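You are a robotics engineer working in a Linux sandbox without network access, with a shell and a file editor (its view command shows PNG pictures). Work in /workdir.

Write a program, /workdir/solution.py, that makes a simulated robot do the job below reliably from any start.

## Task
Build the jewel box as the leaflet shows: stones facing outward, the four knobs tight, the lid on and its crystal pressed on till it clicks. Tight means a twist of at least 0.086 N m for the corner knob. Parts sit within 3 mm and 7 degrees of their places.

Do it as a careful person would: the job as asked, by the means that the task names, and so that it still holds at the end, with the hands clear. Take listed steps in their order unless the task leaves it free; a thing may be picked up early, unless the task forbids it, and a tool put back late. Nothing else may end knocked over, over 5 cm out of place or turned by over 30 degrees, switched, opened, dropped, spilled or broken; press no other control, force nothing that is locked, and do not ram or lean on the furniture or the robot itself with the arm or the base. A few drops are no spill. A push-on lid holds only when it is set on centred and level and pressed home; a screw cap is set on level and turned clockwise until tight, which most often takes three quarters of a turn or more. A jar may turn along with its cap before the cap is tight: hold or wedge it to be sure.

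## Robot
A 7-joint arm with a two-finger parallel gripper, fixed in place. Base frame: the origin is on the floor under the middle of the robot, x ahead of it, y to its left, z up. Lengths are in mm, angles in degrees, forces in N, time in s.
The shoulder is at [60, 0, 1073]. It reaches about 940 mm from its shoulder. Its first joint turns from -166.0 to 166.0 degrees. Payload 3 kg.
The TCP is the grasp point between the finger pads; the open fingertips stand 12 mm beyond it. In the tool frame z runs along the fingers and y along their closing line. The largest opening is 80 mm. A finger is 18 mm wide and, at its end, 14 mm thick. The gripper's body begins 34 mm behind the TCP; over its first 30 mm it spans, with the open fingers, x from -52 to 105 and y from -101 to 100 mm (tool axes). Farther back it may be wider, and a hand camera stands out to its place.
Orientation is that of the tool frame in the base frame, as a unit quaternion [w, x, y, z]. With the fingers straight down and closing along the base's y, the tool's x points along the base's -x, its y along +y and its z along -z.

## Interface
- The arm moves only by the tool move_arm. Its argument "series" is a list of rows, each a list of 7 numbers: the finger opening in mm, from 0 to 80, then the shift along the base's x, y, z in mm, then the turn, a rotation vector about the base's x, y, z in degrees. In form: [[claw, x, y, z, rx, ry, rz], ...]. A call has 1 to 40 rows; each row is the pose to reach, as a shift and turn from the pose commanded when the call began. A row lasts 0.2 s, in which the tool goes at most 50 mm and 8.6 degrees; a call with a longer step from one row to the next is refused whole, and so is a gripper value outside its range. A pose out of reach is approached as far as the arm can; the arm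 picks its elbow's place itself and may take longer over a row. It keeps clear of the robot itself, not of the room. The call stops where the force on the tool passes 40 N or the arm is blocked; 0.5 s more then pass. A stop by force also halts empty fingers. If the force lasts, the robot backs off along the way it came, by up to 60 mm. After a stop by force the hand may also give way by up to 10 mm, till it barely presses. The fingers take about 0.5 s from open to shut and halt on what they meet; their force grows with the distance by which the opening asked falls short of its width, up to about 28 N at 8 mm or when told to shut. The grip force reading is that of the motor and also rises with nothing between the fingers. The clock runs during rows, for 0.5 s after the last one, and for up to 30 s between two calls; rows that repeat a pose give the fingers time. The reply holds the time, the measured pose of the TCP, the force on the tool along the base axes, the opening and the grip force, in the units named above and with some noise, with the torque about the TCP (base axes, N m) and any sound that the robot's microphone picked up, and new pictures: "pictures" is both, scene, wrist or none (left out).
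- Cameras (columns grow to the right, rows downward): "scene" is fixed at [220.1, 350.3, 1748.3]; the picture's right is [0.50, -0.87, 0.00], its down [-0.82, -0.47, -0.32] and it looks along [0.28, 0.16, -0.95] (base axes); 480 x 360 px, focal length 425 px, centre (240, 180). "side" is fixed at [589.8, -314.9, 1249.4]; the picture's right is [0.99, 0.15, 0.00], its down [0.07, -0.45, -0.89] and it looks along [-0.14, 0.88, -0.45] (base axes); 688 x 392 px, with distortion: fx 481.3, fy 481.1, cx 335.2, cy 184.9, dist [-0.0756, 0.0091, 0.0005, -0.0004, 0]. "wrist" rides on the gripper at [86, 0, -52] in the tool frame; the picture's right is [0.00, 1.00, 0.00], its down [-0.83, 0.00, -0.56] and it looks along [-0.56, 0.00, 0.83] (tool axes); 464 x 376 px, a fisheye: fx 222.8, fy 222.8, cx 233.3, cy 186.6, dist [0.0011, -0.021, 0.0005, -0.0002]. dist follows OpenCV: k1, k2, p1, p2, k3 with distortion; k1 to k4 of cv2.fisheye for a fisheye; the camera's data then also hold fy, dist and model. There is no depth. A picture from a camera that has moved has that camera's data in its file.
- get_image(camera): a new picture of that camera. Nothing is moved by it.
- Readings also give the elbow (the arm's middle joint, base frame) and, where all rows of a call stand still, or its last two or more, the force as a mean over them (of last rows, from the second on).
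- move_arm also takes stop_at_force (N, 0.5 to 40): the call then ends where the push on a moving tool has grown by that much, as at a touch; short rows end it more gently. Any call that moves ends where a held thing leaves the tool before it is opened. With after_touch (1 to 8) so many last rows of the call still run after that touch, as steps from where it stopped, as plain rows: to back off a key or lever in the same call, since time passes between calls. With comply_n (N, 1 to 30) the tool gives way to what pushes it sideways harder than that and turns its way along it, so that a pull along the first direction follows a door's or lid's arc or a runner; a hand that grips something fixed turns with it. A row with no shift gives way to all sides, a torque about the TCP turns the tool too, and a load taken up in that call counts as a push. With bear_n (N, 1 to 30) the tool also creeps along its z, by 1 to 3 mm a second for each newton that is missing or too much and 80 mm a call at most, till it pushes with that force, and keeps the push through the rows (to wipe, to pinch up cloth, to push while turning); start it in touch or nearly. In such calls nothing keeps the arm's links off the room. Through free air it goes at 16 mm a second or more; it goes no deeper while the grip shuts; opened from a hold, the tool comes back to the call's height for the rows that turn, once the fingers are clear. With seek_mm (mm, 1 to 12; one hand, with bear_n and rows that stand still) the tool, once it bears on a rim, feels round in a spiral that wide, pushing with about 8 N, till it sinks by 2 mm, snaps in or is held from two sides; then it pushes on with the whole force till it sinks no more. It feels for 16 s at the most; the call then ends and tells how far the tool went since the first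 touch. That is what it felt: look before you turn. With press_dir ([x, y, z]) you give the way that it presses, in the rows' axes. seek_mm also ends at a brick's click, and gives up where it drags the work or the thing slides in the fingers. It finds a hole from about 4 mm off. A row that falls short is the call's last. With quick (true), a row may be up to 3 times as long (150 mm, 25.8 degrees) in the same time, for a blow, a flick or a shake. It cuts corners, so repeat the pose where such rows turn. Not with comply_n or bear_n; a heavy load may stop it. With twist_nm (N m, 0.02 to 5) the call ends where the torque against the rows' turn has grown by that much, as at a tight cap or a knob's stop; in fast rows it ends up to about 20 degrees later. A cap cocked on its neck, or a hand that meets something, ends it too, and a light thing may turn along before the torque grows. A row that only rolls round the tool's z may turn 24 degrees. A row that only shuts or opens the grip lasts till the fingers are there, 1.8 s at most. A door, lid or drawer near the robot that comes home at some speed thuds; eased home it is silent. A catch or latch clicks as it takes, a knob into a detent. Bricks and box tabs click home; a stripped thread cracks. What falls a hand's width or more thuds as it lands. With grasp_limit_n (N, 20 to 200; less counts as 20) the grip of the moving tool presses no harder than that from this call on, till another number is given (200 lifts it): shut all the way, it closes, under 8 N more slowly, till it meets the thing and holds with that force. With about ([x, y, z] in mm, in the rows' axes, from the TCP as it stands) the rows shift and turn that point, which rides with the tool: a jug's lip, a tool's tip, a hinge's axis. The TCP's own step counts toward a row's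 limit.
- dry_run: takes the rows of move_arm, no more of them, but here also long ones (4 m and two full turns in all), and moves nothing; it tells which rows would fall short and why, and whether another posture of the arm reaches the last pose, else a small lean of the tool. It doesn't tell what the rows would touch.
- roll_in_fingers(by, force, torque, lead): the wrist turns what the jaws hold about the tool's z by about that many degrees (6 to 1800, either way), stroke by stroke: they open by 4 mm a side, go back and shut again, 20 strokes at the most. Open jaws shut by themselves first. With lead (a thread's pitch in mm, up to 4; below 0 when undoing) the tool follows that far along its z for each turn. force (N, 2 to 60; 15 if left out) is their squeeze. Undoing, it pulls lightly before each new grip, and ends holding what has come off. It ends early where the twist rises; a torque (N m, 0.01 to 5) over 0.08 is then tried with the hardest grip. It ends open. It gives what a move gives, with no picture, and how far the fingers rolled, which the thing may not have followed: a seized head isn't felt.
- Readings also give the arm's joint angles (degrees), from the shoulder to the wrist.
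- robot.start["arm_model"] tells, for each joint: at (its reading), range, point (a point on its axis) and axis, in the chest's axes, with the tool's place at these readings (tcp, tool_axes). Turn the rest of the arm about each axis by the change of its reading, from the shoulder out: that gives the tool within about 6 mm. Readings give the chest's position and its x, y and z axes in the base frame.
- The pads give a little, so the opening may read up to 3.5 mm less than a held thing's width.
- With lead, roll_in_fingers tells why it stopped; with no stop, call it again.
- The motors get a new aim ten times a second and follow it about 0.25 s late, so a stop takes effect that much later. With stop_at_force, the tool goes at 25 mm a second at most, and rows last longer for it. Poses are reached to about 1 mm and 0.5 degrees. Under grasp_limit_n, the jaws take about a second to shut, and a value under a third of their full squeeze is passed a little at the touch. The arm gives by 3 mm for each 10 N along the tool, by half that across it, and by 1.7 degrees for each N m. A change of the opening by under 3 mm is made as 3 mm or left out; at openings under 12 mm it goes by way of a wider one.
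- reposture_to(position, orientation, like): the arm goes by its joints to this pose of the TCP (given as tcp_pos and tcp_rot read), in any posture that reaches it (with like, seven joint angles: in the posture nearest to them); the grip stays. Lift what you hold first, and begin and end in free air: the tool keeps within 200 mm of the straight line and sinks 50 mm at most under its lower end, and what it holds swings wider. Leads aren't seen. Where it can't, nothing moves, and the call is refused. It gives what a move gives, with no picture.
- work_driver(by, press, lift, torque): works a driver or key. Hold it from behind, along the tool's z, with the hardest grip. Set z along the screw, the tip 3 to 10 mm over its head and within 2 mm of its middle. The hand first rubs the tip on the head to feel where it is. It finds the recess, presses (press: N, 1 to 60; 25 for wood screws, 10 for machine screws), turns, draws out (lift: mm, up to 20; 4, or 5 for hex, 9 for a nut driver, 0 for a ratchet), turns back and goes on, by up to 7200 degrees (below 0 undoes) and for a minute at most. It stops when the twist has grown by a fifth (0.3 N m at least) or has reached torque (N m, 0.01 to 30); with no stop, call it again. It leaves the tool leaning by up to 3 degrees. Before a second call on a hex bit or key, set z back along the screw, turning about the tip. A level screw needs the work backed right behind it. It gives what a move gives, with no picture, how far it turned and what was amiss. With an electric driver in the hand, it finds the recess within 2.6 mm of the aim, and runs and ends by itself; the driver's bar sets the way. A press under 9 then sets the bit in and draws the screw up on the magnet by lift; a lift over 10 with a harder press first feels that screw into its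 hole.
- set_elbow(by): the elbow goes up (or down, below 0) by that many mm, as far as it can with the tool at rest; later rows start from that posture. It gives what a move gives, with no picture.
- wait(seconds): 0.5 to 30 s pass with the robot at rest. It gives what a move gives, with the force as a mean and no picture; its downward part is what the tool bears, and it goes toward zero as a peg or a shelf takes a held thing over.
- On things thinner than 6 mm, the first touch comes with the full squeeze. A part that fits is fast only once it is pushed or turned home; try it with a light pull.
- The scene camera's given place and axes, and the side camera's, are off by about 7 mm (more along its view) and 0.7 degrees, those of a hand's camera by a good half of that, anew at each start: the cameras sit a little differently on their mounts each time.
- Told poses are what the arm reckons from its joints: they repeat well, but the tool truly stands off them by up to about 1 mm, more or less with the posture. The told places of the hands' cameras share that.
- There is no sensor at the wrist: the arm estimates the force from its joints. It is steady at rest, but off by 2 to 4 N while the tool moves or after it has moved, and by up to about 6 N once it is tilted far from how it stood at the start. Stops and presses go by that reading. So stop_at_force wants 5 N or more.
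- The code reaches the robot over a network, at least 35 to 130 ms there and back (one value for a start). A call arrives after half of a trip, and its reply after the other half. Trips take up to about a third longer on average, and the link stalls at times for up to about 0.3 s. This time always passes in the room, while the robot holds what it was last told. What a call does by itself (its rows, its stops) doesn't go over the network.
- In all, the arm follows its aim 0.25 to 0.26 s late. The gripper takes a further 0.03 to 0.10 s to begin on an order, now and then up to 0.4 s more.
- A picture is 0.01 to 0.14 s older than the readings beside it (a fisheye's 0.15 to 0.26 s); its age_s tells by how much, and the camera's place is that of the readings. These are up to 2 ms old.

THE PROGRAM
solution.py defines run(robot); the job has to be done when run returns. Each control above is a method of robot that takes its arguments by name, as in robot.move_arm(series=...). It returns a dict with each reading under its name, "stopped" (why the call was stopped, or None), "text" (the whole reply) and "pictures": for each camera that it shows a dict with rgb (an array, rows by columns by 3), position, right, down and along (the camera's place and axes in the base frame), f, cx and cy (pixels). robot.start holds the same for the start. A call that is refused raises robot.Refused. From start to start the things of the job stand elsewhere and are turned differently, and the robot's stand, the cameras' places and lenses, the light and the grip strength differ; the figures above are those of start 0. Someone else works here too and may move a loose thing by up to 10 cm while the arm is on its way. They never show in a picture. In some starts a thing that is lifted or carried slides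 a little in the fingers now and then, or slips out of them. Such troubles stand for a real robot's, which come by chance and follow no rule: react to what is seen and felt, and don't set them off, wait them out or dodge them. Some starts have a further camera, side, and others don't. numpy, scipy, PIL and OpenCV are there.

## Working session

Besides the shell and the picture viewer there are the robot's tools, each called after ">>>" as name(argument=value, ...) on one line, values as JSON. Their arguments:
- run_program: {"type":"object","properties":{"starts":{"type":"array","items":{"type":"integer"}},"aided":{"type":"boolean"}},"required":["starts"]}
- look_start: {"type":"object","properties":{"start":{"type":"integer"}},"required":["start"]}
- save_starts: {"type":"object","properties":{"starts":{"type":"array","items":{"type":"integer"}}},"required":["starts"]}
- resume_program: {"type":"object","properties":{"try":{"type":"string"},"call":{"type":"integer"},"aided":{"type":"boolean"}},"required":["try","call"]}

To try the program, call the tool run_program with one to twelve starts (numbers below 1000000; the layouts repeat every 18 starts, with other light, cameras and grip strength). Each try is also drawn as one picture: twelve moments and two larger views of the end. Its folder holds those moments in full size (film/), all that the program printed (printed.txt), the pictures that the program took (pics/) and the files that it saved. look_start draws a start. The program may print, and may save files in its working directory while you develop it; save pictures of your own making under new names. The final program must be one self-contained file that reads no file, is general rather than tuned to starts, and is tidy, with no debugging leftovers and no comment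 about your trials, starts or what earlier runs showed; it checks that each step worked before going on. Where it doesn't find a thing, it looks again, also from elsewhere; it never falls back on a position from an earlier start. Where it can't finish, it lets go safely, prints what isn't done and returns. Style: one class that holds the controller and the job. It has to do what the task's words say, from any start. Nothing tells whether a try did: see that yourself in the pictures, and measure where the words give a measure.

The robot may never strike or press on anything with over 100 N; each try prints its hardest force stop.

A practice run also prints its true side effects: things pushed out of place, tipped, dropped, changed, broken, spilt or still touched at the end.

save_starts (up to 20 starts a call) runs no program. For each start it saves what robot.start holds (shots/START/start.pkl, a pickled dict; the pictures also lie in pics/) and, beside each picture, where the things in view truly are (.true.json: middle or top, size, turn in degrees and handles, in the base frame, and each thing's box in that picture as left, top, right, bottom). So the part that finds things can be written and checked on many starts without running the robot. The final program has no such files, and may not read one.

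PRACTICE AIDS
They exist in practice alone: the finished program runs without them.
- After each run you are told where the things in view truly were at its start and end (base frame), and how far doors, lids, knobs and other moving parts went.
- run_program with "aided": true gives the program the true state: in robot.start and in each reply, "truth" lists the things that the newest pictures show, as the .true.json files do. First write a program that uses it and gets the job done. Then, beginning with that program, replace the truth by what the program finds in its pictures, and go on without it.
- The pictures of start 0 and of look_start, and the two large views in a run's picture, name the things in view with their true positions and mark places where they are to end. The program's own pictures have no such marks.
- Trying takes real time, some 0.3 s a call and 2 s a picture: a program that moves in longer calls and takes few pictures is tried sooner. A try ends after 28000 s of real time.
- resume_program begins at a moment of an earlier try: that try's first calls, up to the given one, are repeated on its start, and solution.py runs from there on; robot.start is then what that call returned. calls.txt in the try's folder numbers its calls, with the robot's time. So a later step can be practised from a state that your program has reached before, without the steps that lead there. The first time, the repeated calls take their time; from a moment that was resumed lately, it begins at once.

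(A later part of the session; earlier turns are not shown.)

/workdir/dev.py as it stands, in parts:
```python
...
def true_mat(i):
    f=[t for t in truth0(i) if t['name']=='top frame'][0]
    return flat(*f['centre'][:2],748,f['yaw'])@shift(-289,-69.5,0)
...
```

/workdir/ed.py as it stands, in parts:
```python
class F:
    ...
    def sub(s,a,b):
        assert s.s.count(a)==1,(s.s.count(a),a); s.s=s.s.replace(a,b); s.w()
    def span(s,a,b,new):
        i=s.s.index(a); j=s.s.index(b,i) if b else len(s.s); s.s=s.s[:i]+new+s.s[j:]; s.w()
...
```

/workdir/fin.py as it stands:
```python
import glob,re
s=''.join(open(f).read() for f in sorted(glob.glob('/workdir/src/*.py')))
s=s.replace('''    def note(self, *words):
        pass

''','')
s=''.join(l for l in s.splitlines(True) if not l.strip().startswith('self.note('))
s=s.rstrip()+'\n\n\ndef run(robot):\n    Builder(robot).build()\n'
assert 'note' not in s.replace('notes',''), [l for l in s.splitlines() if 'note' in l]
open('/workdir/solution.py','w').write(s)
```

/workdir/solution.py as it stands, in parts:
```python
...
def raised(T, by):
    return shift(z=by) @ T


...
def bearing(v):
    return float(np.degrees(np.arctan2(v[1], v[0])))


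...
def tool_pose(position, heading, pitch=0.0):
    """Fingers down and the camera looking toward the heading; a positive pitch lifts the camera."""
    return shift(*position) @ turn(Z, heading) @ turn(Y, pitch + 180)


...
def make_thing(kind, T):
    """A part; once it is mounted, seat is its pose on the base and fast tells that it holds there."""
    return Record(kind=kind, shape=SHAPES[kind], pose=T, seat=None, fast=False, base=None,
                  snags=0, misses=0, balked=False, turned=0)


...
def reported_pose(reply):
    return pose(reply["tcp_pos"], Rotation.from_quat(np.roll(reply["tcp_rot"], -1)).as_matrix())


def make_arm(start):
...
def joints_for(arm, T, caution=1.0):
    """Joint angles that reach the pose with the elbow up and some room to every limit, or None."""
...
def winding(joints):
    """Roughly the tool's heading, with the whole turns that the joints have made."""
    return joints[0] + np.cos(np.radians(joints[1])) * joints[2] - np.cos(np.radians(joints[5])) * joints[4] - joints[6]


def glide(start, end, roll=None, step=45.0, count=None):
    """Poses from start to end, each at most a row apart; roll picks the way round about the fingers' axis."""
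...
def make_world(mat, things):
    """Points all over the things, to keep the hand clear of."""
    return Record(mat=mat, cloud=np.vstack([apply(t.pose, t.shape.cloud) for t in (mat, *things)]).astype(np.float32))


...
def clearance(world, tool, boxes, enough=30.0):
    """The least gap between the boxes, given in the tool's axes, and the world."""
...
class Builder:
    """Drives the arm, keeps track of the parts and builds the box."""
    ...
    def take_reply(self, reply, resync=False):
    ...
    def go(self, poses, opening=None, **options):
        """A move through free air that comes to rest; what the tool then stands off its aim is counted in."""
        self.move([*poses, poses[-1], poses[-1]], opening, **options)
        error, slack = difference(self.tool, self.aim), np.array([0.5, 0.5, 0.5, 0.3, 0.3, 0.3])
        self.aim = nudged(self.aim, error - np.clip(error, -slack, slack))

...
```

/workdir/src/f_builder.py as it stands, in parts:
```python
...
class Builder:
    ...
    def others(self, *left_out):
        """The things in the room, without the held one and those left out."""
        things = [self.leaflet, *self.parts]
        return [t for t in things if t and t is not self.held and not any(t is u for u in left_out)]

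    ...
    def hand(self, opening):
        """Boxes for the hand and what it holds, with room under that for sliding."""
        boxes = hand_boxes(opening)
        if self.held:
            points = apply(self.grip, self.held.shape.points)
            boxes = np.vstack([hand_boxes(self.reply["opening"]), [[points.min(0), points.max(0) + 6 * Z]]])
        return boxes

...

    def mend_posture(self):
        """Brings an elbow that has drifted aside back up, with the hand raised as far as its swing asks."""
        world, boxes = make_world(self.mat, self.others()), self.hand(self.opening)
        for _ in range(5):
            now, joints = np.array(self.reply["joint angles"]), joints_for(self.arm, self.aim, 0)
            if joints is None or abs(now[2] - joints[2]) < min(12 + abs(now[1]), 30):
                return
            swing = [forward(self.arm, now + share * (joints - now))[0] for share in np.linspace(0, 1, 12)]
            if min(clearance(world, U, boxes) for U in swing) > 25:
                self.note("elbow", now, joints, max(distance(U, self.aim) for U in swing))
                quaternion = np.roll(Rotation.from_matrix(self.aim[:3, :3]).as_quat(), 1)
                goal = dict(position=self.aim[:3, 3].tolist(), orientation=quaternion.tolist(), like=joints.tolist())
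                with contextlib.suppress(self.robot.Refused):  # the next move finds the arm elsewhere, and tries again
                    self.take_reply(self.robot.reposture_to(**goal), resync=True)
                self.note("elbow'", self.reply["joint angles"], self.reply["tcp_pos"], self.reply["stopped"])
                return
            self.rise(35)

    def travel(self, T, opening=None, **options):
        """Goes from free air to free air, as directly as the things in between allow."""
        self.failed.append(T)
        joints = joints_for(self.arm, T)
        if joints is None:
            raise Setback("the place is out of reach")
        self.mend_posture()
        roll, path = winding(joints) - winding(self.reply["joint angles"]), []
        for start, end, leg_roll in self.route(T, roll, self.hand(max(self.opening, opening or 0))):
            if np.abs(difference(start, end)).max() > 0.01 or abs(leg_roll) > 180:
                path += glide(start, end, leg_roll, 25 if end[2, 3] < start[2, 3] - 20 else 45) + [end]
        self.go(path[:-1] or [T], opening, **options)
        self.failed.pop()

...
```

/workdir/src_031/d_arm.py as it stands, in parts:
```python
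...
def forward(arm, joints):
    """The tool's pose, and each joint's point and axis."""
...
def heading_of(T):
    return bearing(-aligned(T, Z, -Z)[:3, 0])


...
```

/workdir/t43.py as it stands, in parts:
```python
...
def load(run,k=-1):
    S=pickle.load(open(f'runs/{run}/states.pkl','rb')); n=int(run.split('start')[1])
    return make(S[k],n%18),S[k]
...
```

```bash
cd /workdir && sed -n 362,380p runs/033_start14402/calls.txt; cat xlib.py | head -60; cat dbg.py; for k in 366 367 368 369 370 371 372 373 374 376 378 380 384; do f=runs/033_start14402/pics/${k}_wrist.json; [ -f $f ] && python -c "
import json;d=json.load(open('$f'));print($k,d['position'],d['along'])"; done
```

```text
362 1297.7 s move_arm
363 1302.3 s move_arm
364 1305.0 s move_arm
365 1310.0 s reposture_to
366 1314.7 s move_arm
367 1316.1 s move_arm
368 1318.5 s move_arm
369 1319.6 s move_arm
370 1321.8 s move_arm
371 1323.3 s move_arm
372 1324.9 s move_arm
373 1326.5 s move_arm
374 1327.7 s move_arm
375 1328.9 s move_arm
376 1330.1 s move_arm
377 1331.3 s move_arm
378 1332.5 s move_arm
379 1333.7 s move_arm
380 1334.9 s move_arm
import numpy as np, pickle, cv2
from scipy.spatial.transform import Rotation as Ro
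def Rz(a): return Ro.from_euler('z',a,degrees=True).as_matrix()
def Ry(a): return Ro.from_euler('y',a,degrees=True).as_matrix()
def Rx(a): return Ro.from_euler('x',a,degrees=True).as_matrix()
D=np.diag([-1.,1,-1])
def tool(psi,pitch=0): return Rz(psi)@Ry(pitch)@D
def qR(q): return Ro.from_quat([q[1],q[2],q[3],q[0]]).as_matrix()
class X:
    def __init__(s,robot):
        s.r=robot; s.take(robot.start); s.g=min(80,robot.start['opening']); s.log=[]
    def take(s,o):
        s.last=o; s.p=np.array(o['tcp_pos'],float); s.R=qR(o['tcp_rot']); return o
    def brief(s,tag=''):
        o=s.last; print(tag,'t',o['time'],o['tcp_pos'],'F',o['wrist_force'],'T',o['ft_torque'],'op',o['opening'],o['finger_force'],o['stopped'] or '',[l for l in o['text'].split('\n') if l.split(':')[0] not in ('time','tcp_pos','tcp_rot','wrist_force','ft_torque','opening','finger_force','joint angles','elbow','chest position','chest axes',"joints allow a turn about the tool's z of")] or '')
    def go(s,p=None,R=None,g=None,v=45,w=8,hold=0,**kw):
        d=np.zeros(3) if p is None else np.array(p,float)-s.p
        rv=np.zeros(3) if R is None else Ro.from_matrix(R@s.R.T).as_rotvec(degrees=True)
        g=s.g if g is None else g
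        n=int(max(1,np.ceil(np.linalg.norm(d)/v),np.ceil(np.linalg.norm(rv)/w)))
        rows=[[g,*(d*k/n),*(rv*k/n)] for k in range(1,n+1)]
        rows+= [rows[-1]]*hold
        o=s.take(s.r.move_arm(series=[[float(x) for x in r] for r in rows],**kw)); s.g=g
        if o['stopped'] or 'out of reach' in o['text']: s.brief('  !')
        return o
    def by(s,d,**kw): return s.go(s.p+d,**kw)
    def grip(s,g,**kw):
        s.go(g=g,hold=2,**kw); s.brief('grip')
    def snap(s,name,cam='wrist'):
        o=s.r.get_image(camera=cam); pic=o['pictures'][cam]
        s.log.append(dict(name=name,cam=cam,pic=pic,p=s.last['tcp_pos'],q=s.last['tcp_rot'],j=s.last['joint angles'],opening=s.last['opening'],truth=o.get('truth')))
        cv2.imwrite(f'x_{name}.png',pic['rgb'][:,:,::-1])
        return o
    def save(s): pickle.dump(s.log,open('log.pkl','wb'))
    def look(s,target,psi,dist,pitch=0,**kw):
        R=tool(psi,pitch); cam=np.array(target)-R@np.array([-.563,0,.827])*dist
        return s.go(cam-R@np.array([86.3,0,-52]),R,**kw)


import pickle, time, traceback
np.set_printoptions(precision=1, suppress=True, linewidth=200)
KIND={'marble base':'base','corner post':'post','top frame':'frame','jewel box lid':'lid','corner knob':'knob'}
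class Debug(Builder):
    quiet=False
    def __init__(self, robot):
        super().__init__(robot); self.log=[]; self.tag='start'; self.truth=robot.start.get('truth') or []; self.t0=time.time(); self.states=[]; self.fresh=True
    def take_reply(self, reply, resync=False):
        if reply.get('truth'): self.truth=reply['truth']
        if reply.get('heard') or (reply['stopped'] and 'as was asked' not in reply['stopped'] and 'twist' not in reply['stopped']) or 'out of reach' in reply['text'] and not self.quiet:
            self.reply=reply; self.note('!!',reply['stopped'],reply.get('heard'),reply['tcp_pos'],reply['wrist_force'],reply['joint angles'],[l for l in reply['text'].split('\n') if 'reach' in l])
        super().take_reply(reply, resync)
    def view(self):
        v=super().view(); l=self.reply
        self.log.append(dict(name=self.tag,time=l['time'],pic=dict(l['pictures']['wrist']),p=l['tcp_pos'],q=l['tcp_rot'],j=l['joint angles'],opening=l['opening'],truth=l.get('truth'),mount=self.mount,gains=self.gains,
            mat=self.mat.pose.copy(),things=[(t.kind,t.pose.copy(),t is self.held) for t in [self.leaflet,*self.parts]],seats=[None]+[t.seat for t in self.parts]))
        return v
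    def vs(self,t):
        c=[u for u in self.truth if KIND.get(u['name'],u['name'])==t.kind and np.linalg.norm(middle(t)-u['centre'])<40]
        if not c: return 'at %s tilt %.0f'%(middle(t),tilt(t))
        u=min(c,key=lambda u:np.linalg.norm(middle(t)-u['centre']))
        return '%s yaw %.1f tilt %.0f/%d'%(middle(t)-u['centre'],wrap(bearing(t.pose[:3,0])-u['yaw'],180 if t.kind in('base','frame','lid') else 360),tilt(t),u['tilt'])
    def remeasure(self,part,views):
        old=part.pose; ok=super().remeasure(part,views)
        self.note('seen',part.kind,ok,getattr(part,'score',0),'moved %.0f'%np.linalg.norm(middle(part)-apply(old,part.shape.middle)),self.vs(part))
        return ok
    def take_stock(self,n):
        self.note('STOCK',n); super().take_stock(n); self.note('stock',[p.kind for p in self.parts if p.seat is None])
    def find_base(self):
        self.note('FINDBASE'); super().find_base()
    def prepare(self):
        if not self.fresh: return
        super().prepare()
        self.note('mount',difference(self.mount,np.eye(4)),'base',self.vs(self.base),'parts',len(self.parts),'t',round(time.time()-self.t0))
    def mount_part(self,kind,seat):
        k=[i for i,(a,b) in enumerate(STEPS) if b is seat][0]
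        p=self.part_in(kind,seat)
        if not self.fresh and p and p.fast and k<self.first: return
        self.tag='%s:%d'%(kind,k); self.note('==',self.tag,'t',round(time.time()-self.t0)); self.states.append(dict(self.state(),step=k))
        super().mount_part(kind,seat)
    def note(self,*words):
        f=lambda w: '%.2f'%w if isinstance(w,(float,np.floating)) else str(np.array(w) if isinstance(w,list) else w).replace('\n',' | ')
        extra=' TRUE '+self.vs(self.held) if self.held and words[0] in ('grip','lower') and self.truth else ''
        print('%4.0f'%self.reply['time'],*map(f,words),extra,file=OUT,flush=True)
    def state(self):
        return dict(time=self.reply['time'],arm=self.arm,aim=self.aim,opening=self.opening,mount=self.mount,gains=self.gains,mat=self.mat.pose.copy(),leaflet=self.leaflet.pose,
            parts=[(p.kind,p.pose.copy(),p.seat,p.fast) for p in self.parts])
    def restore(self,s):
        for k in ('arm','aim','opening','mount','gains'): setattr(self,k,s[k])
        self.mat=make_thing('mat',s['mat']); self.leaflet=make_thing('leaflet',s['leaflet']); self.parts=[]
        for k,T,seat,*fast in s['parts']: p=make_thing(k,T); p.seat=seat; p.fast=fast[0] if fast else seat is not None; self.parts.append(p)
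        self.base=self.mat.base=self.parts[0]; self.fresh=False; self.first=s['step']
    def resume(self):
        if self.robot.start['time']>0:
            S=pickle.load(open('/workdir/resume.pkl','rb'))
            if isinstance(S,dict): S=[dict(s,step=k) for k,s in S.items()]
            self.restore(min(S,key=lambda s:abs(s['time']-self.robot.start['time'])))
    def finish(self):
        pickle.dump(self.states,open('states.pkl','wb')); pickle.dump(self.log,open('log.pkl','wb'))
        print('time',self.reply['time'],round(time.time()-self.t0))
OUT=open('out.txt','w')
Debug.make_room=lambda self: Builder.make_room(self) if self.fresh else None
376 [130.0, 580.4, 884.6] [-0.1105, -0.5508, -0.8272]
378 [31.8, 467.7, 884.7] [0.5337, 0.1761, -0.8272]
380 [57.4, 435.9, 850.8] [0.3936, 0.3977, -0.8288]
384 [374.1, 476.9, 941.7] [-0.3858, 0.4077, -0.8276]
```

```bash
cd /workdir && cat > x11.py <<'EOF'


def run(robot):
    import pickle
    S = pickle.load(open('/workdir/shots/2/start.pkl', 'rb')) if False else None
    b = Builder.__new__(Builder)
    b.robot, b.reply, b.aim, b.opening, b.held, b.heard, b.bumped = robot, robot.start, reported_pose(robot.start), 0.0, None, "", False
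    r = robot.start
    print(r['tcp_pos'], r['tcp_rot'], r['joint angles'], r['opening'], r['elbow'])
    print(r.get('arm_model'))
    arm = make_arm(r) if 'arm_model' in r else None
    def rep():
        j = joints_for(arm, b.aim, 0)
        print('now', b.reply['tcp_pos'], b.reply['joint angles'], 'want', j, b.reply['elbow'])
        try:
            b.take_reply(robot.reposture_to(position=b.aim[:3, 3].tolist(), orientation=np.roll(Rotation.from_matrix(b.aim[:3, :3]).as_quat(), 1).tolist(), like=j.tolist()), resync=True)
            print('ok', b.reply['joint angles'])
        except robot.Refused as e:
            print('refused', e)
    rep()
    T = tool_pose((330, 500, 930), bearing(np.array([270, 500, 0])) + 45)
    try:
        b.go(glide(b.aim, raised(b.aim, max(0, 930 - b.aim[2, 3]))))
        rep()
        roll = winding(joints_for(arm, T)) - winding(b.reply["joint angles"])
        b.go(glide(b.aim, T, roll))
    except Setback as e:
        print(e, b.reply['text'])
    rep()
EOF
cat src/*.py x11.py > solution.py
```

```text
(no output)
```

>>> resume_program(try="033_start14402", call=373)

```text
start 14402: the program ran to its end; ended at 1329 s after 5 calls; force stops 0; side effects: jb knob is still touched; picture: runs/035_start14402/film.png
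truly, at the start (base frame, mm): marble base middle [321.0, 473.0, 791.0], turned -44.0 degrees; corner post middle [468.0, 114.0, 776.0], turned -144.0 degrees; corner post middle [439.0, 316.0, 776.0], turned -111.0 degrees; corner post middle [473.0, 405.0, 776.0], turned -141.0 degrees; corner post middle [460.0, 165.0, 776.0], turned 49.0 degrees; long panel middle [84.0, 465.0, 776.0], turned -44.0 degrees; short panel middle [50.0, 624.0, 776.0], turned -44.0 degrees; long panel middle [147.0, 530.0, 776.0], turned -44.0 degrees; short panel middle [112.0, 688.0, 776.0], turned -44.0 degrees; long divider middle [209.0, 595.0, 770.0], turned -44.0 degrees; short divider middle [-13.0, 559.0, 770.0], turned -44.0 degrees; jewel box lid middle [212.0, 324.0, 762.0], turned 46.0 degrees; top frame middle [528.0, 272.0, 763.0], turned -44.0 degrees; corner knob middle [255.0, 208.0, 749.0], turned -42.0 degrees; corner knob middle [472.0, 462.0, 749.0], turned 150.0 degrees; corner knob middle [319.0, 151.0, 749.0], turned -40.0 degrees
truly, at the end (base frame, mm): marble base middle [323.0, 471.0, 791.0], turned -46.0 degrees; corner post middle [332.0, 403.0, 793.0], turned 44.0 degrees; corner post middle [314.0, 540.0, 793.0], turned -136.0 degrees; corner post middle [391.0, 459.0, 793.0], turned 133.0 degrees; corner post middle [255.0, 483.0, 793.0], turned -46.0 degrees; long panel middle [353.0, 500.0, 793.0], turned 134.0 degrees; short panel middle [285.0, 512.0, 793.0], turned -136.0 degrees; long panel middle [294.0, 443.0, 793.0], turned -47.0 degrees; short panel middle [362.0, 431.0, 793.0], turned 44.0 degrees; long divider middle [323.0, 472.0, 787.0], turned -46.0 degrees; short divider middle [324.0, 472.0, 787.0], turned -136.0 degrees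; jewel box lid middle [212.0, 325.0, 762.0], turned 46.0 degrees; top frame middle [323.0, 471.0, 824.0], turned -47.0 degrees; corner knob middle [314.0, 540.0, 837.0], turned -42.0 degrees; corner knob middle [491.0, 156.0, 757.0], turned -121.0 degrees; corner knob middle [169.0, 497.0, 929.0], turned 27.0 degrees
[115.0, 490.0, 937.6] [-0.14, 0.798, -0.549, -0.206] [12.0, 39.3, 84.0, 127.5, 120.3, -30.8, -157.9] 18.2 [245.1, 123.0, 1312.0]
{'at': [29.08, -16.42, 67.31, 121.38, 16.58, 65.97, 88.59], 'range': [[-164.0, 164.0], [-99.0, 99.0], [-164.0, 164.0], [6.0, 174.0], [-164.0, 164.0], [-33.0, 179.0], [-209.0, 119.0]], 'point': [[60.0, 0.0, 0.0], [60.0, 0.0, 0.0], [-18.1, -43.4, 303.1], [-28.4, 37.9, 312.1], [-42.7, 421.4, 228.3], [-42.7, 421.4, 228.3], [-40.6, 509.5, 121.4]], 'axis': [[0.0, 0.0, 1.0], [-0.486, 0.874, 0.0], [-0.2471, -0.1374, 0.9592], [-0.9609, -0.0929, -0.2608], [0.022, 0.9135, -0.4063], [-0.9997, 0.024, -0.0001], [0.0001, 0.0009, -1.0]], 'slides': [False, False, False, False, False, False, False], 'tcp': [-40.5, 509.6, 21.4], 'tool_axes': [[-1.0, -0.0005, -0.0001], [-0.0005, 1.0, 0.0009], [0.0001, 0.0009, -1.0]]}
now [115.0, 490.0, 937.6] [12.0, 39.3, 84.0, 127.5, 120.3, -30.8, -157.9] want [ 1.01175376e+02 -5.82433290e+00  0.00000000e+00  1.21863291e+02
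 -1.99374257e-02  6.39117993e+01  1.01143796e+02] [245.1, 123.0, 1312.0]
refused it found no way there; nothing moved
now [114.9, 490.0, 937.6] [12.1, 39.3, 84.0, 127.5, 120.3, -30.8, -157.9] want [ 1.01175376e+02 -5.82433290e+00  0.00000000e+00  1.21863291e+02
 -1.99374257e-02  6.39117993e+01  1.01143796e+02] [245.1, 123.0, 1312.0]
refused it found no way there; nothing moved
the arm stopped on its way: out of reach time: 1329.2
tcp_pos: [170.7, 492.9, 936.1]
tcp_rot: [-0.105, 0.804, -0.564, -0.157]
wrist_force: [0.5, 0.6, -0.7]
ft_torque: [-0.16, -0.16, -0.03]
opening: 18.2
finger_force: 41.1
joint angles: [29.5, 27.5, 51.2, 112.0, 164.8, -32.7, -204.4]
elbow: [195.0, 149.9, 1329.0]
out of reach, approached as far as the arm can: row 2 (row 2: joint 5, 6 at its end (1 is at the shoulder); short by 30.0 mm and 4.0 degrees)
joints allow a turn about the tool's z of: [320.0, -10.0]
chest position: [0.2, -0.0, 1072.9]
chest axes: [[1.0, 0.0, 0.0], [0.0, 1.0, 0.0], [0.0, 0.0, 1.0]]
now [170.7, 492.9, 936.1] [29.5, 27.5, 51.2, 112.0, 164.8, -32.7, -204.4] want [ 95.85986278   1.35272548   0.         113.66350401  -1.51011415
  71.87671209  97.32961991] [195.0, 149.9, 1329.0]
refused it found no way there; nothing moved
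```

```bash
cd /workdir && cat > t80.py <<'EOF'
from dev import *
import pickle
np.set_printoptions(precision=0,suppress=True,linewidth=200)
S=pickle.load(open('shots/2/start.pkl','rb')); arm=make_arm(S)
now=np.array([12.0, 39.3, 84.0, 127.5, 120.3, -30.8, -157.9]); A=forward(arm,now)[0]; print(A[:3,3],A[:3,2]*100,heading_of(A))
def test(tag,T):
    j=joints_for(arm,T,0)
    if j is None: print(tag,None); return
    P=np.array([forward(arm,now+s*(j-now))[0][:3,3] for s in np.linspace(0,1,21)])
    Zs=np.array([forward(arm,now+s*(j-now))[0][2,2] for s in np.linspace(0,1,21)])
    a,b=P[0],P[-1]; d=b-a; t=np.clip((P-a)@d/max(d@d,1e-9),0,1); off=np.linalg.norm(P-a-t[:,None]*d,axis=1).max()
    print(tag,j,'off',round(off),'sink',round(min(a[2],b[2])-P[:,2].min()),'tilt',round(np.degrees(np.arccos(-Zs.max()))))
test('same',A)
for rise in (0,100):
  for h in range(0,360,60):
    test(f'up{rise} h{h}',tool_pose(A[:3,3]+rise*Z,heading_of(A)+h))
EOF
python t80.py; grep -n "def tool_pose" -A8 src/a_geom.py; grep -n "def regrasps" -A45 src/e_job.py; grep -n "def plan_regrasp" -A100 src/f_builder.py | head -120
```

```text
[116. 490. 937.] [-18.  45. -88.] 110.89590696210404
same [ 88.  -1.   0. 148.  61.  13. -81.] off 76 sink 75 tilt 29
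up0 h0 [ 84.   2.   0. 138.  -0.  40. -27.] off 97 sink 42 tilt 36
up0 h60 [ 84.   2.   0. 138.  -0.  40. -87.] off 97 sink 42 tilt 36
up0 h120 [  83.    2.    0.  138.    0.   40. -147.] off 97 sink 42 tilt 36
up0 h180 [  83.    2.    0.  138.    0.   40. -208.] off 97 sink 42 tilt 36
up0 h240 [ 83.   2.   0. 138.   0.  40.  93.] off 97 sink 42 tilt 36
up0 h300 [ 84.   2.   0. 138.  -0.  40.  33.] off 97 sink 42 tilt 36
up100 h0 [ 84.  -7.   0. 132.  -0.  55. -27.] off 115 sink 20 tilt 41
up100 h60 [ 84.  -7.   0. 132.  -0.  55. -87.] off 115 sink 20 tilt 41
up100 h120 [  83.   -7.    0.  132.    0.   55. -147.] off 115 sink 20 tilt 41
up100 h180 [  83.   -7.    0.  132.    0.   55. -207.] off 115 sink 20 tilt 41
up100 h240 [ 83.  -7.   0. 132.   0.  55.  93.] off 115 sink 20 tilt 41
up100 h300 [ 84.  -7.   0. 132.  -0.  55.  33.] off 115 sink 20 tilt 41
98:def tool_pose(position, heading, pitch=0.0):
99-    """Fingers down and the camera looking toward the heading; a positive pitch lifts the camera."""
100-    return shift(*position) @ turn(Z, heading) @ turn(Y, pitch + 180)
88:def regrasps(part, mat):
89-    """Ways to take a part that can't go in as it lies: tool pose, turn about the closing line, cost."""
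90-    kind, axis, lean = part.kind, part.pose[:3, 2], tilt(part)
91-    if kind not in GEMS and lean < 20:
92-        return [(part.pose @ G, 0, cost) for G, cost in grasps(kind)]
93-    if kind not in ("post", *GEMS):
94-        return plate_regrasps(part, mat) if kind in PLATES else []
95-    first = bearing(axis if 20 < lean < 170 else mat.pose[:3, 0])
96-    if kind in GEMS:
97-        holds = [(heading, along, 0, abs(along) / 3) for heading in range(0, 360, 10) for along in (0, -4, 4)]
98-        holds += [(heading, 0, cant, 8) for heading in range(0, 360, 15) for cant in (-10, 10)]
99-    else:
100-        holds = [(heading, along, 0, (14 - along) / 3) for heading in (0, 180) for along in (14, 0, -12)]
101-        holds += [(heading, 0, 0, 6) for heading in (90, 270)]
102-    options = []
103-    for (heading, along, cant, cost), pitch in itertools.product(holds, PITCHES):
104-        ahead = turn(Z, first + heading * (kind in GEMS))[:3, 0]
105-        T = pinch(middle(part) + along * ahead + Z * (kind in GEMS), first + heading, pitch) @ turn(X, cant)
106-        lowest = lowest_point(T, gape(part, T))
107-        under = float(ground(mat, middle(part)))
108-        for lift in {max(0, level + 1.5 - lowest) for level in (under, mat.pose[2, 3], under + 12 * (kind == "post"))}:
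109-            if lift < (12 if kind == "post" else 8):
110-                askew = abs(wrap(heading, 90)) / 10 * (20 < lean < 170)
111-                options.append((raised(T, lift), 0, cost + lift + 25 * (lean > 20) + abs(pitch) / 10 + askew))
112-                if not cant and (lean > 170 or lean > 20 and heading % 180 == 0):
113-                    options += [(raised(T, lift), swing, cost + lift + more) for swing, more in swings(part, T, pitch)]
114-    return options
115-
116-
117-def swings(part, T, pitch):
118-    """Turns about the closing line that stand a part up, or lay a knob that is on its head on its side; with costs."""
119-    lean, needed = tilt(part), righting(part.pose[:3, 2], T)
120-    if part.kind == "post":
121-        return [(needed, 0)]
122-    wanted = np.array([1, -1] if lean > 170 else [np.sign(needed)]) * (abs(needed) - 85 * (lean > 104))
123-    possible = np.clip(wanted, min(PITCHES) - pitch, max(PITCHES) - pitch)
124-    return [(swing, missing / 2) for swing, missing in zip(possible, np.abs(wanted - possible)) if missing < 26]
125-
126-
127-def plate_regrasps(plate, mat):
128-    """A fallen plate is taken by two edges and stood up; one on end is taken by its faces and set upright."""
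129-    (length, _, height), (along, _, up) = plate.shape.size, plate.pose[:3, :3].T
130-    floor = apply(plate.pose, plate.shape.points)[:, 2].min()
131-    options = []
132-    if abs(along[2]) > 0.7:
133-        end = along * np.sign(along[2])
469:    def plan_regrasp(self, part):
470-        """The tool's poses for taking the part and for setting it down, better turned or better placed; or None."""
471-        best, checked = (np.inf, None), {}
472-        for cost, T, U in self.shifts(part, regrasps(part, self.mat), lambda: best[0]):
473-            after = U @ inverse(T) @ part.pose
474-            if after[2, 2] < 0.5 and (part.kind not in GEMS or abs(after[2, 2] - part.pose[2, 2]) < 0.05):
475-                key = after.round(1).tobytes()
476-                if key not in checked and len(checked) < 150:
477-                    checked[key] = self.stranded(part, after)
478-                cost += 15 * checked.get(key, True)
479-            best = min(best, (cost, (T, U)), key=lambda plan: plan[0])
480-        self.note("regrasp", best[0], tilt(part), best[1] and [angle_between(T[:3, 2], -Z) for T in best[1]], len(checked))
481-        return best[1]
482-
483-    def pick(self, part, T):
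484-        """Takes the part with the tool at the pose, and lifts it clear of its neighbours."""
485-        self.width = span(part, T)
486-        self.hover(T, max(top_of(part) + 30 - T[2, 3], 30), gape(part, T), pictures="wrist")
487-        scene = make_scene([self.view()], self.others(part))
488-        check = scored(part.kind, part.pose, scene, (2, 2, 0.01, 0.01, 0.01, 2), (4, 3, 2))
489-        self.note("pre", check.score, exposure(part, scene), difference(check.pose, part.pose)[[0, 1, 5]])
490-        confirmed = self.missed is not None and distance(self.missed, part.pose) < 3
491-        if not confirmed and exposure(part, scene) > 0.6 and (check.score < 0.2 or distance(check.pose, part.pose) > 3):
492-            self.missed = part.pose
493-            raise Setback(f"the {part.kind} is no longer where it was seen")
494-        by_edges = part.kind in PLATES and self.width > 20  # of a flat plate, the tips only get hold right on the ground
495-        if self.feel(raised(T, -4), 6) if by_edges else self.feel(T, 10):
496-            if distance(self.tool, T) > 5:
497-                self.miss(part, T, "met something on the way to")
498-            self.rise(0.5)
499-        self.set_fingers(0)
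500-        self.note("shut", self.reply["opening"], self.width, self.tool[2, 3] - T[2, 3])
501-        if self.reply["opening"] < EMPTY or abs(self.reply["opening"] - self.width) > 3.5:
502-            self.miss(part, T, "did not close properly on")
503-        if part.kind == "short divider":
504-            self.move([self.aim], pictures="wrist")
505-            self.strip = strip_length(self.view(), self.tool)
506-        along = (inverse(self.tool) @ T)[:3, 3] * [part.kind in ("post", "frame", *PLATES), 0, 1]
507-        self.held, self.grip, self.way_back = part, shift(*along) @ inverse(T) @ part.pose, T
508-        self.lift()
509-
510-    def miss(self, part, T, how):
511-        self.failed.append(T)
512-        part.misses += 1
513-        raise Setback(f"the fingers {how} the {part.kind}")
514-
515-    def lift(self):
516-        self.go(glide(self.aim, raised(self.aim, 20), step=7) + glide(raised(self.aim, 20), raised(self.aim, 70), step=20))
517-
518-    def measure_slide(self, least=1, most=21):
519-        """Corrects the grip by how far the held part has slid down between the pads, as the last picture shows it."""
520-        part, scene = self.held, self.grip_scene()
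521-        drops = np.r_[0, np.arange(least, min(most, top_of(part) - lowest_point(self.tool, 0) - 1) + 0.5)]
522-        scores = np.array([scored(part.kind, raised(part.pose, -drop), scene).score for drop in drops])
523-        self.note("grip", drops[scores.argmax()], scores[0], scores.max())
524-        if scores.max() > scores[0] + 0.04:
525-            self.correct_grip(raised(part.pose, -drops[scores.argmax()]))
526-
527-    def grip_scene(self):
528-        """The last picture, as a scene in which to find the held part."""
529-        view = self.view()
530-        view.hand = view.hand[:1]
531-        return make_scene([view], self.others())
532-
533-    def correct_grip(self, T):
534-        self.held.pose, self.grip = T, inverse(self.tool) @ T
535-
536-    def let_go(self):
537-        part, self.held = self.held, None
538-        self.set_fingers(self.width + 9)
539-        self.rise(max(top_of(part) + 35 - self.aim[2, 3], 35))
540-
541-    def set_down(self, T):
542-        """Sets the held part down with the tool at the pose, or higher where it touches sooner."""
543-        self.hover(T, 70 if T is self.way_back else 45)
544-        target, racks = T @ self.grip, [rack for kind in PLATES for rack in racks_for(kind, self.mat)]
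545-        if self.held.kind in PLATES and tilt(self.held) < 20 and any(distance(target, rack) < 18 for rack in racks):
546-            self.insert(target, lambda gap: gap <= SEATED)
547-        else:
548-            self.feel(raised(T, -1), 6)
549-        self.let_go()
550-
551-    def open_place(self):
552-        """The tool's pose for standing the held part on the open mat."""
553-        part, world = self.held, make_world(self.mat, self.others())
554-        places = [(cost + self.effort(world, U @ inverse(self.grip), self.width + 9), U @ inverse(self.grip))
555-                  for U, cost in self.free_places(part, np.eye(4), self.free_spots(part)[:8], world)]
556-        cost, T = min(places, key=lambda place: place[0], default=(np.inf, None))
557-        return T if cost < np.inf else self.way_back
558-
559-    def takable(self, part, *left_out):
560-        world = make_world(self.mat, self.others(*left_out))
561-        return any(self.effort(world, T, gape(part, T)) < np.inf for T, _, _ in regrasps(part, self.mat))
562-
563-    def plan_drag(self, part):
564-        """The tool's pose with a shut fingertip on the part, and the shift that brings the part into the open; or None."""
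565-        world, footprint = make_world(self.mat, self.others(part)), cKDTree(apply(part.pose, part.shape.cloud)[:, :2])
566-        floor, heights = ground(self.mat, middle(part)), world.cloud[:, 2]
567-        beside = world.cloud[(heights > floor + 2) & (heights < top_of(part) + 5), :2]
568-        beside = beside[np.abs(footprint.query(beside)[0] - 53) < 47]  # not what it rests on, nor what is far off
569-        holds = [T for T, swing, _ in regrasps(part, self.mat) if not swing]
```

```bash
cd /workdir && cat > p35.py <<'EOF'
from ed import *
f=F('f_builder.py')
f.span('    def mend_posture(self):','    def travel(self','''    def swings_clear(self, joints):
        """Whether the hand stays well clear of everything while the arm goes by its joints to these angles."""
        world, boxes = make_world(self.mat, self.others()), self.hand(self.opening)
        now = np.array(self.reply["joint angles"])
        swing = [forward(self.arm, now + share * (joints - now))[0] for share in np.linspace(0, 1, 12)]
        return min(clearance(world, U, boxes) for U in swing) > 25

    def reposture(self, T):
        """Goes by the joints to the pose, with the elbow up. Returns whether there was a way."""
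        joints, quaternion = joints_for(self.arm, T, 0), np.roll(Rotation.from_matrix(T[:3, :3]).as_quat(), 1)
        if joints is None or not self.swings_clear(joints):
            return False
        try:
            reply = self.robot.reposture_to(position=T[:3, 3].tolist(), orientation=quaternion.tolist(), like=joints.tolist())
        except self.robot.Refused:
            return False
        self.take_reply(reply, resync=True)
        return True

    def mend_posture(self):
        """Brings an elbow that has drifted aside back up, with the hand raised as far as its swing asks.

        Where the arm finds no way back to the same pose, it goes to an upright one higher up.
        """
        for _ in range(5):
            now, joints = self.reply["joint angles"], joints_for(self.arm, self.aim, 0)
            if joints is None or abs(now[2] - joints[2]) < min(12 + abs(now[1]), 30):
                return
            upright = [tool_pose(self.aim[:3, 3] + rise * Z, heading_of(self.aim)) for rise in (100, 180)]
            if self.swings_clear(joints) and any(map(self.reposture, [self.aim, *upright])):
                return
            self.rise(35)

''')
f.sub('''            reply = self.robot.reposture_to(position=T[:3, 3].tolist(), orientation=quaternion.tolist(), like=joints.tolist())
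''','''            reply = self.robot.reposture_to(position=T[:3, 3].tolist(), orientation=quaternion.tolist(),
                                            like=joints.tolist())
''')
EOF
python p35.py && python fin.py && cp solution.py final_036.py && awk 'length>125' solution.py | wc -l && diff final_031.py solution.py | wc -l && cat > t81.py <<'EOF'
import pickle, numpy as np, solution as S
from dev import true_mat
st=pickle.load(open('shots/2/start.pkl','rb'))
class Robot:
    class Refused(Exception): pass
    start=st; n=0
    def reposture_to(s,position,orientation,like):
        s.n+=1; print('ask',np.round(position),np.round(like))
        if s.n==1: raise s.Refused('no way')
        return dict(st,tcp_pos=position,tcp_rot=orientation,stopped=None,text='',**{'joint angles':like})
b=S.Builder(Robot()); b.mat=S.make_thing('mat',true_mat(2)); b.mat.base=None
j=[12.0,39.3,84.0,127.5,120.3,-30.8,-157.9]
b.reply=dict(st,tcp_pos=[115.0,490.0,937.6],tcp_rot=[-0.14,0.798,-0.549,-0.206],**{'joint angles':j}); b.aim=b.tool
b.mend_posture(); print(b.aim[:3,3], np.round(b.reply['joint angles']))
EOF
python t81.py; for d in runs/033_start*; do echo $d $(stat -c %y $d/pics/000_wrist.png | cut -c12-19) $(stat -c %y $d/film.png | cut -c12-19); done
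```

```text
0
42
ask [115. 490. 938.] [ 88.  -1.   0. 148.  61.  13. -81.]
ask [ 115.  490. 1038.] [ 84.  -7.   0. 132.  -0.  55. -27.]
[ 115.   490.  1037.6] [ 84.  -7.   0. 132.  -0.  55. -27.]
runs/033_start14400 00:00:00 00:00:00
runs/033_start14402 00:00:00 00:00:00
runs/033_start14405 00:00:00 00:00:00
runs/033_start14407 00:00:00 00:00:00
runs/033_start14408 00:00:00 00:00:00
runs/033_start14409 00:00:00 00:00:00
runs/033_start14411 00:00:00 00:00:00
runs/033_start14413 00:00:00 00:00:00
runs/033_start14415 00:00:00 00:00:00
runs/033_start14417 00:00:00 00:00:00
```

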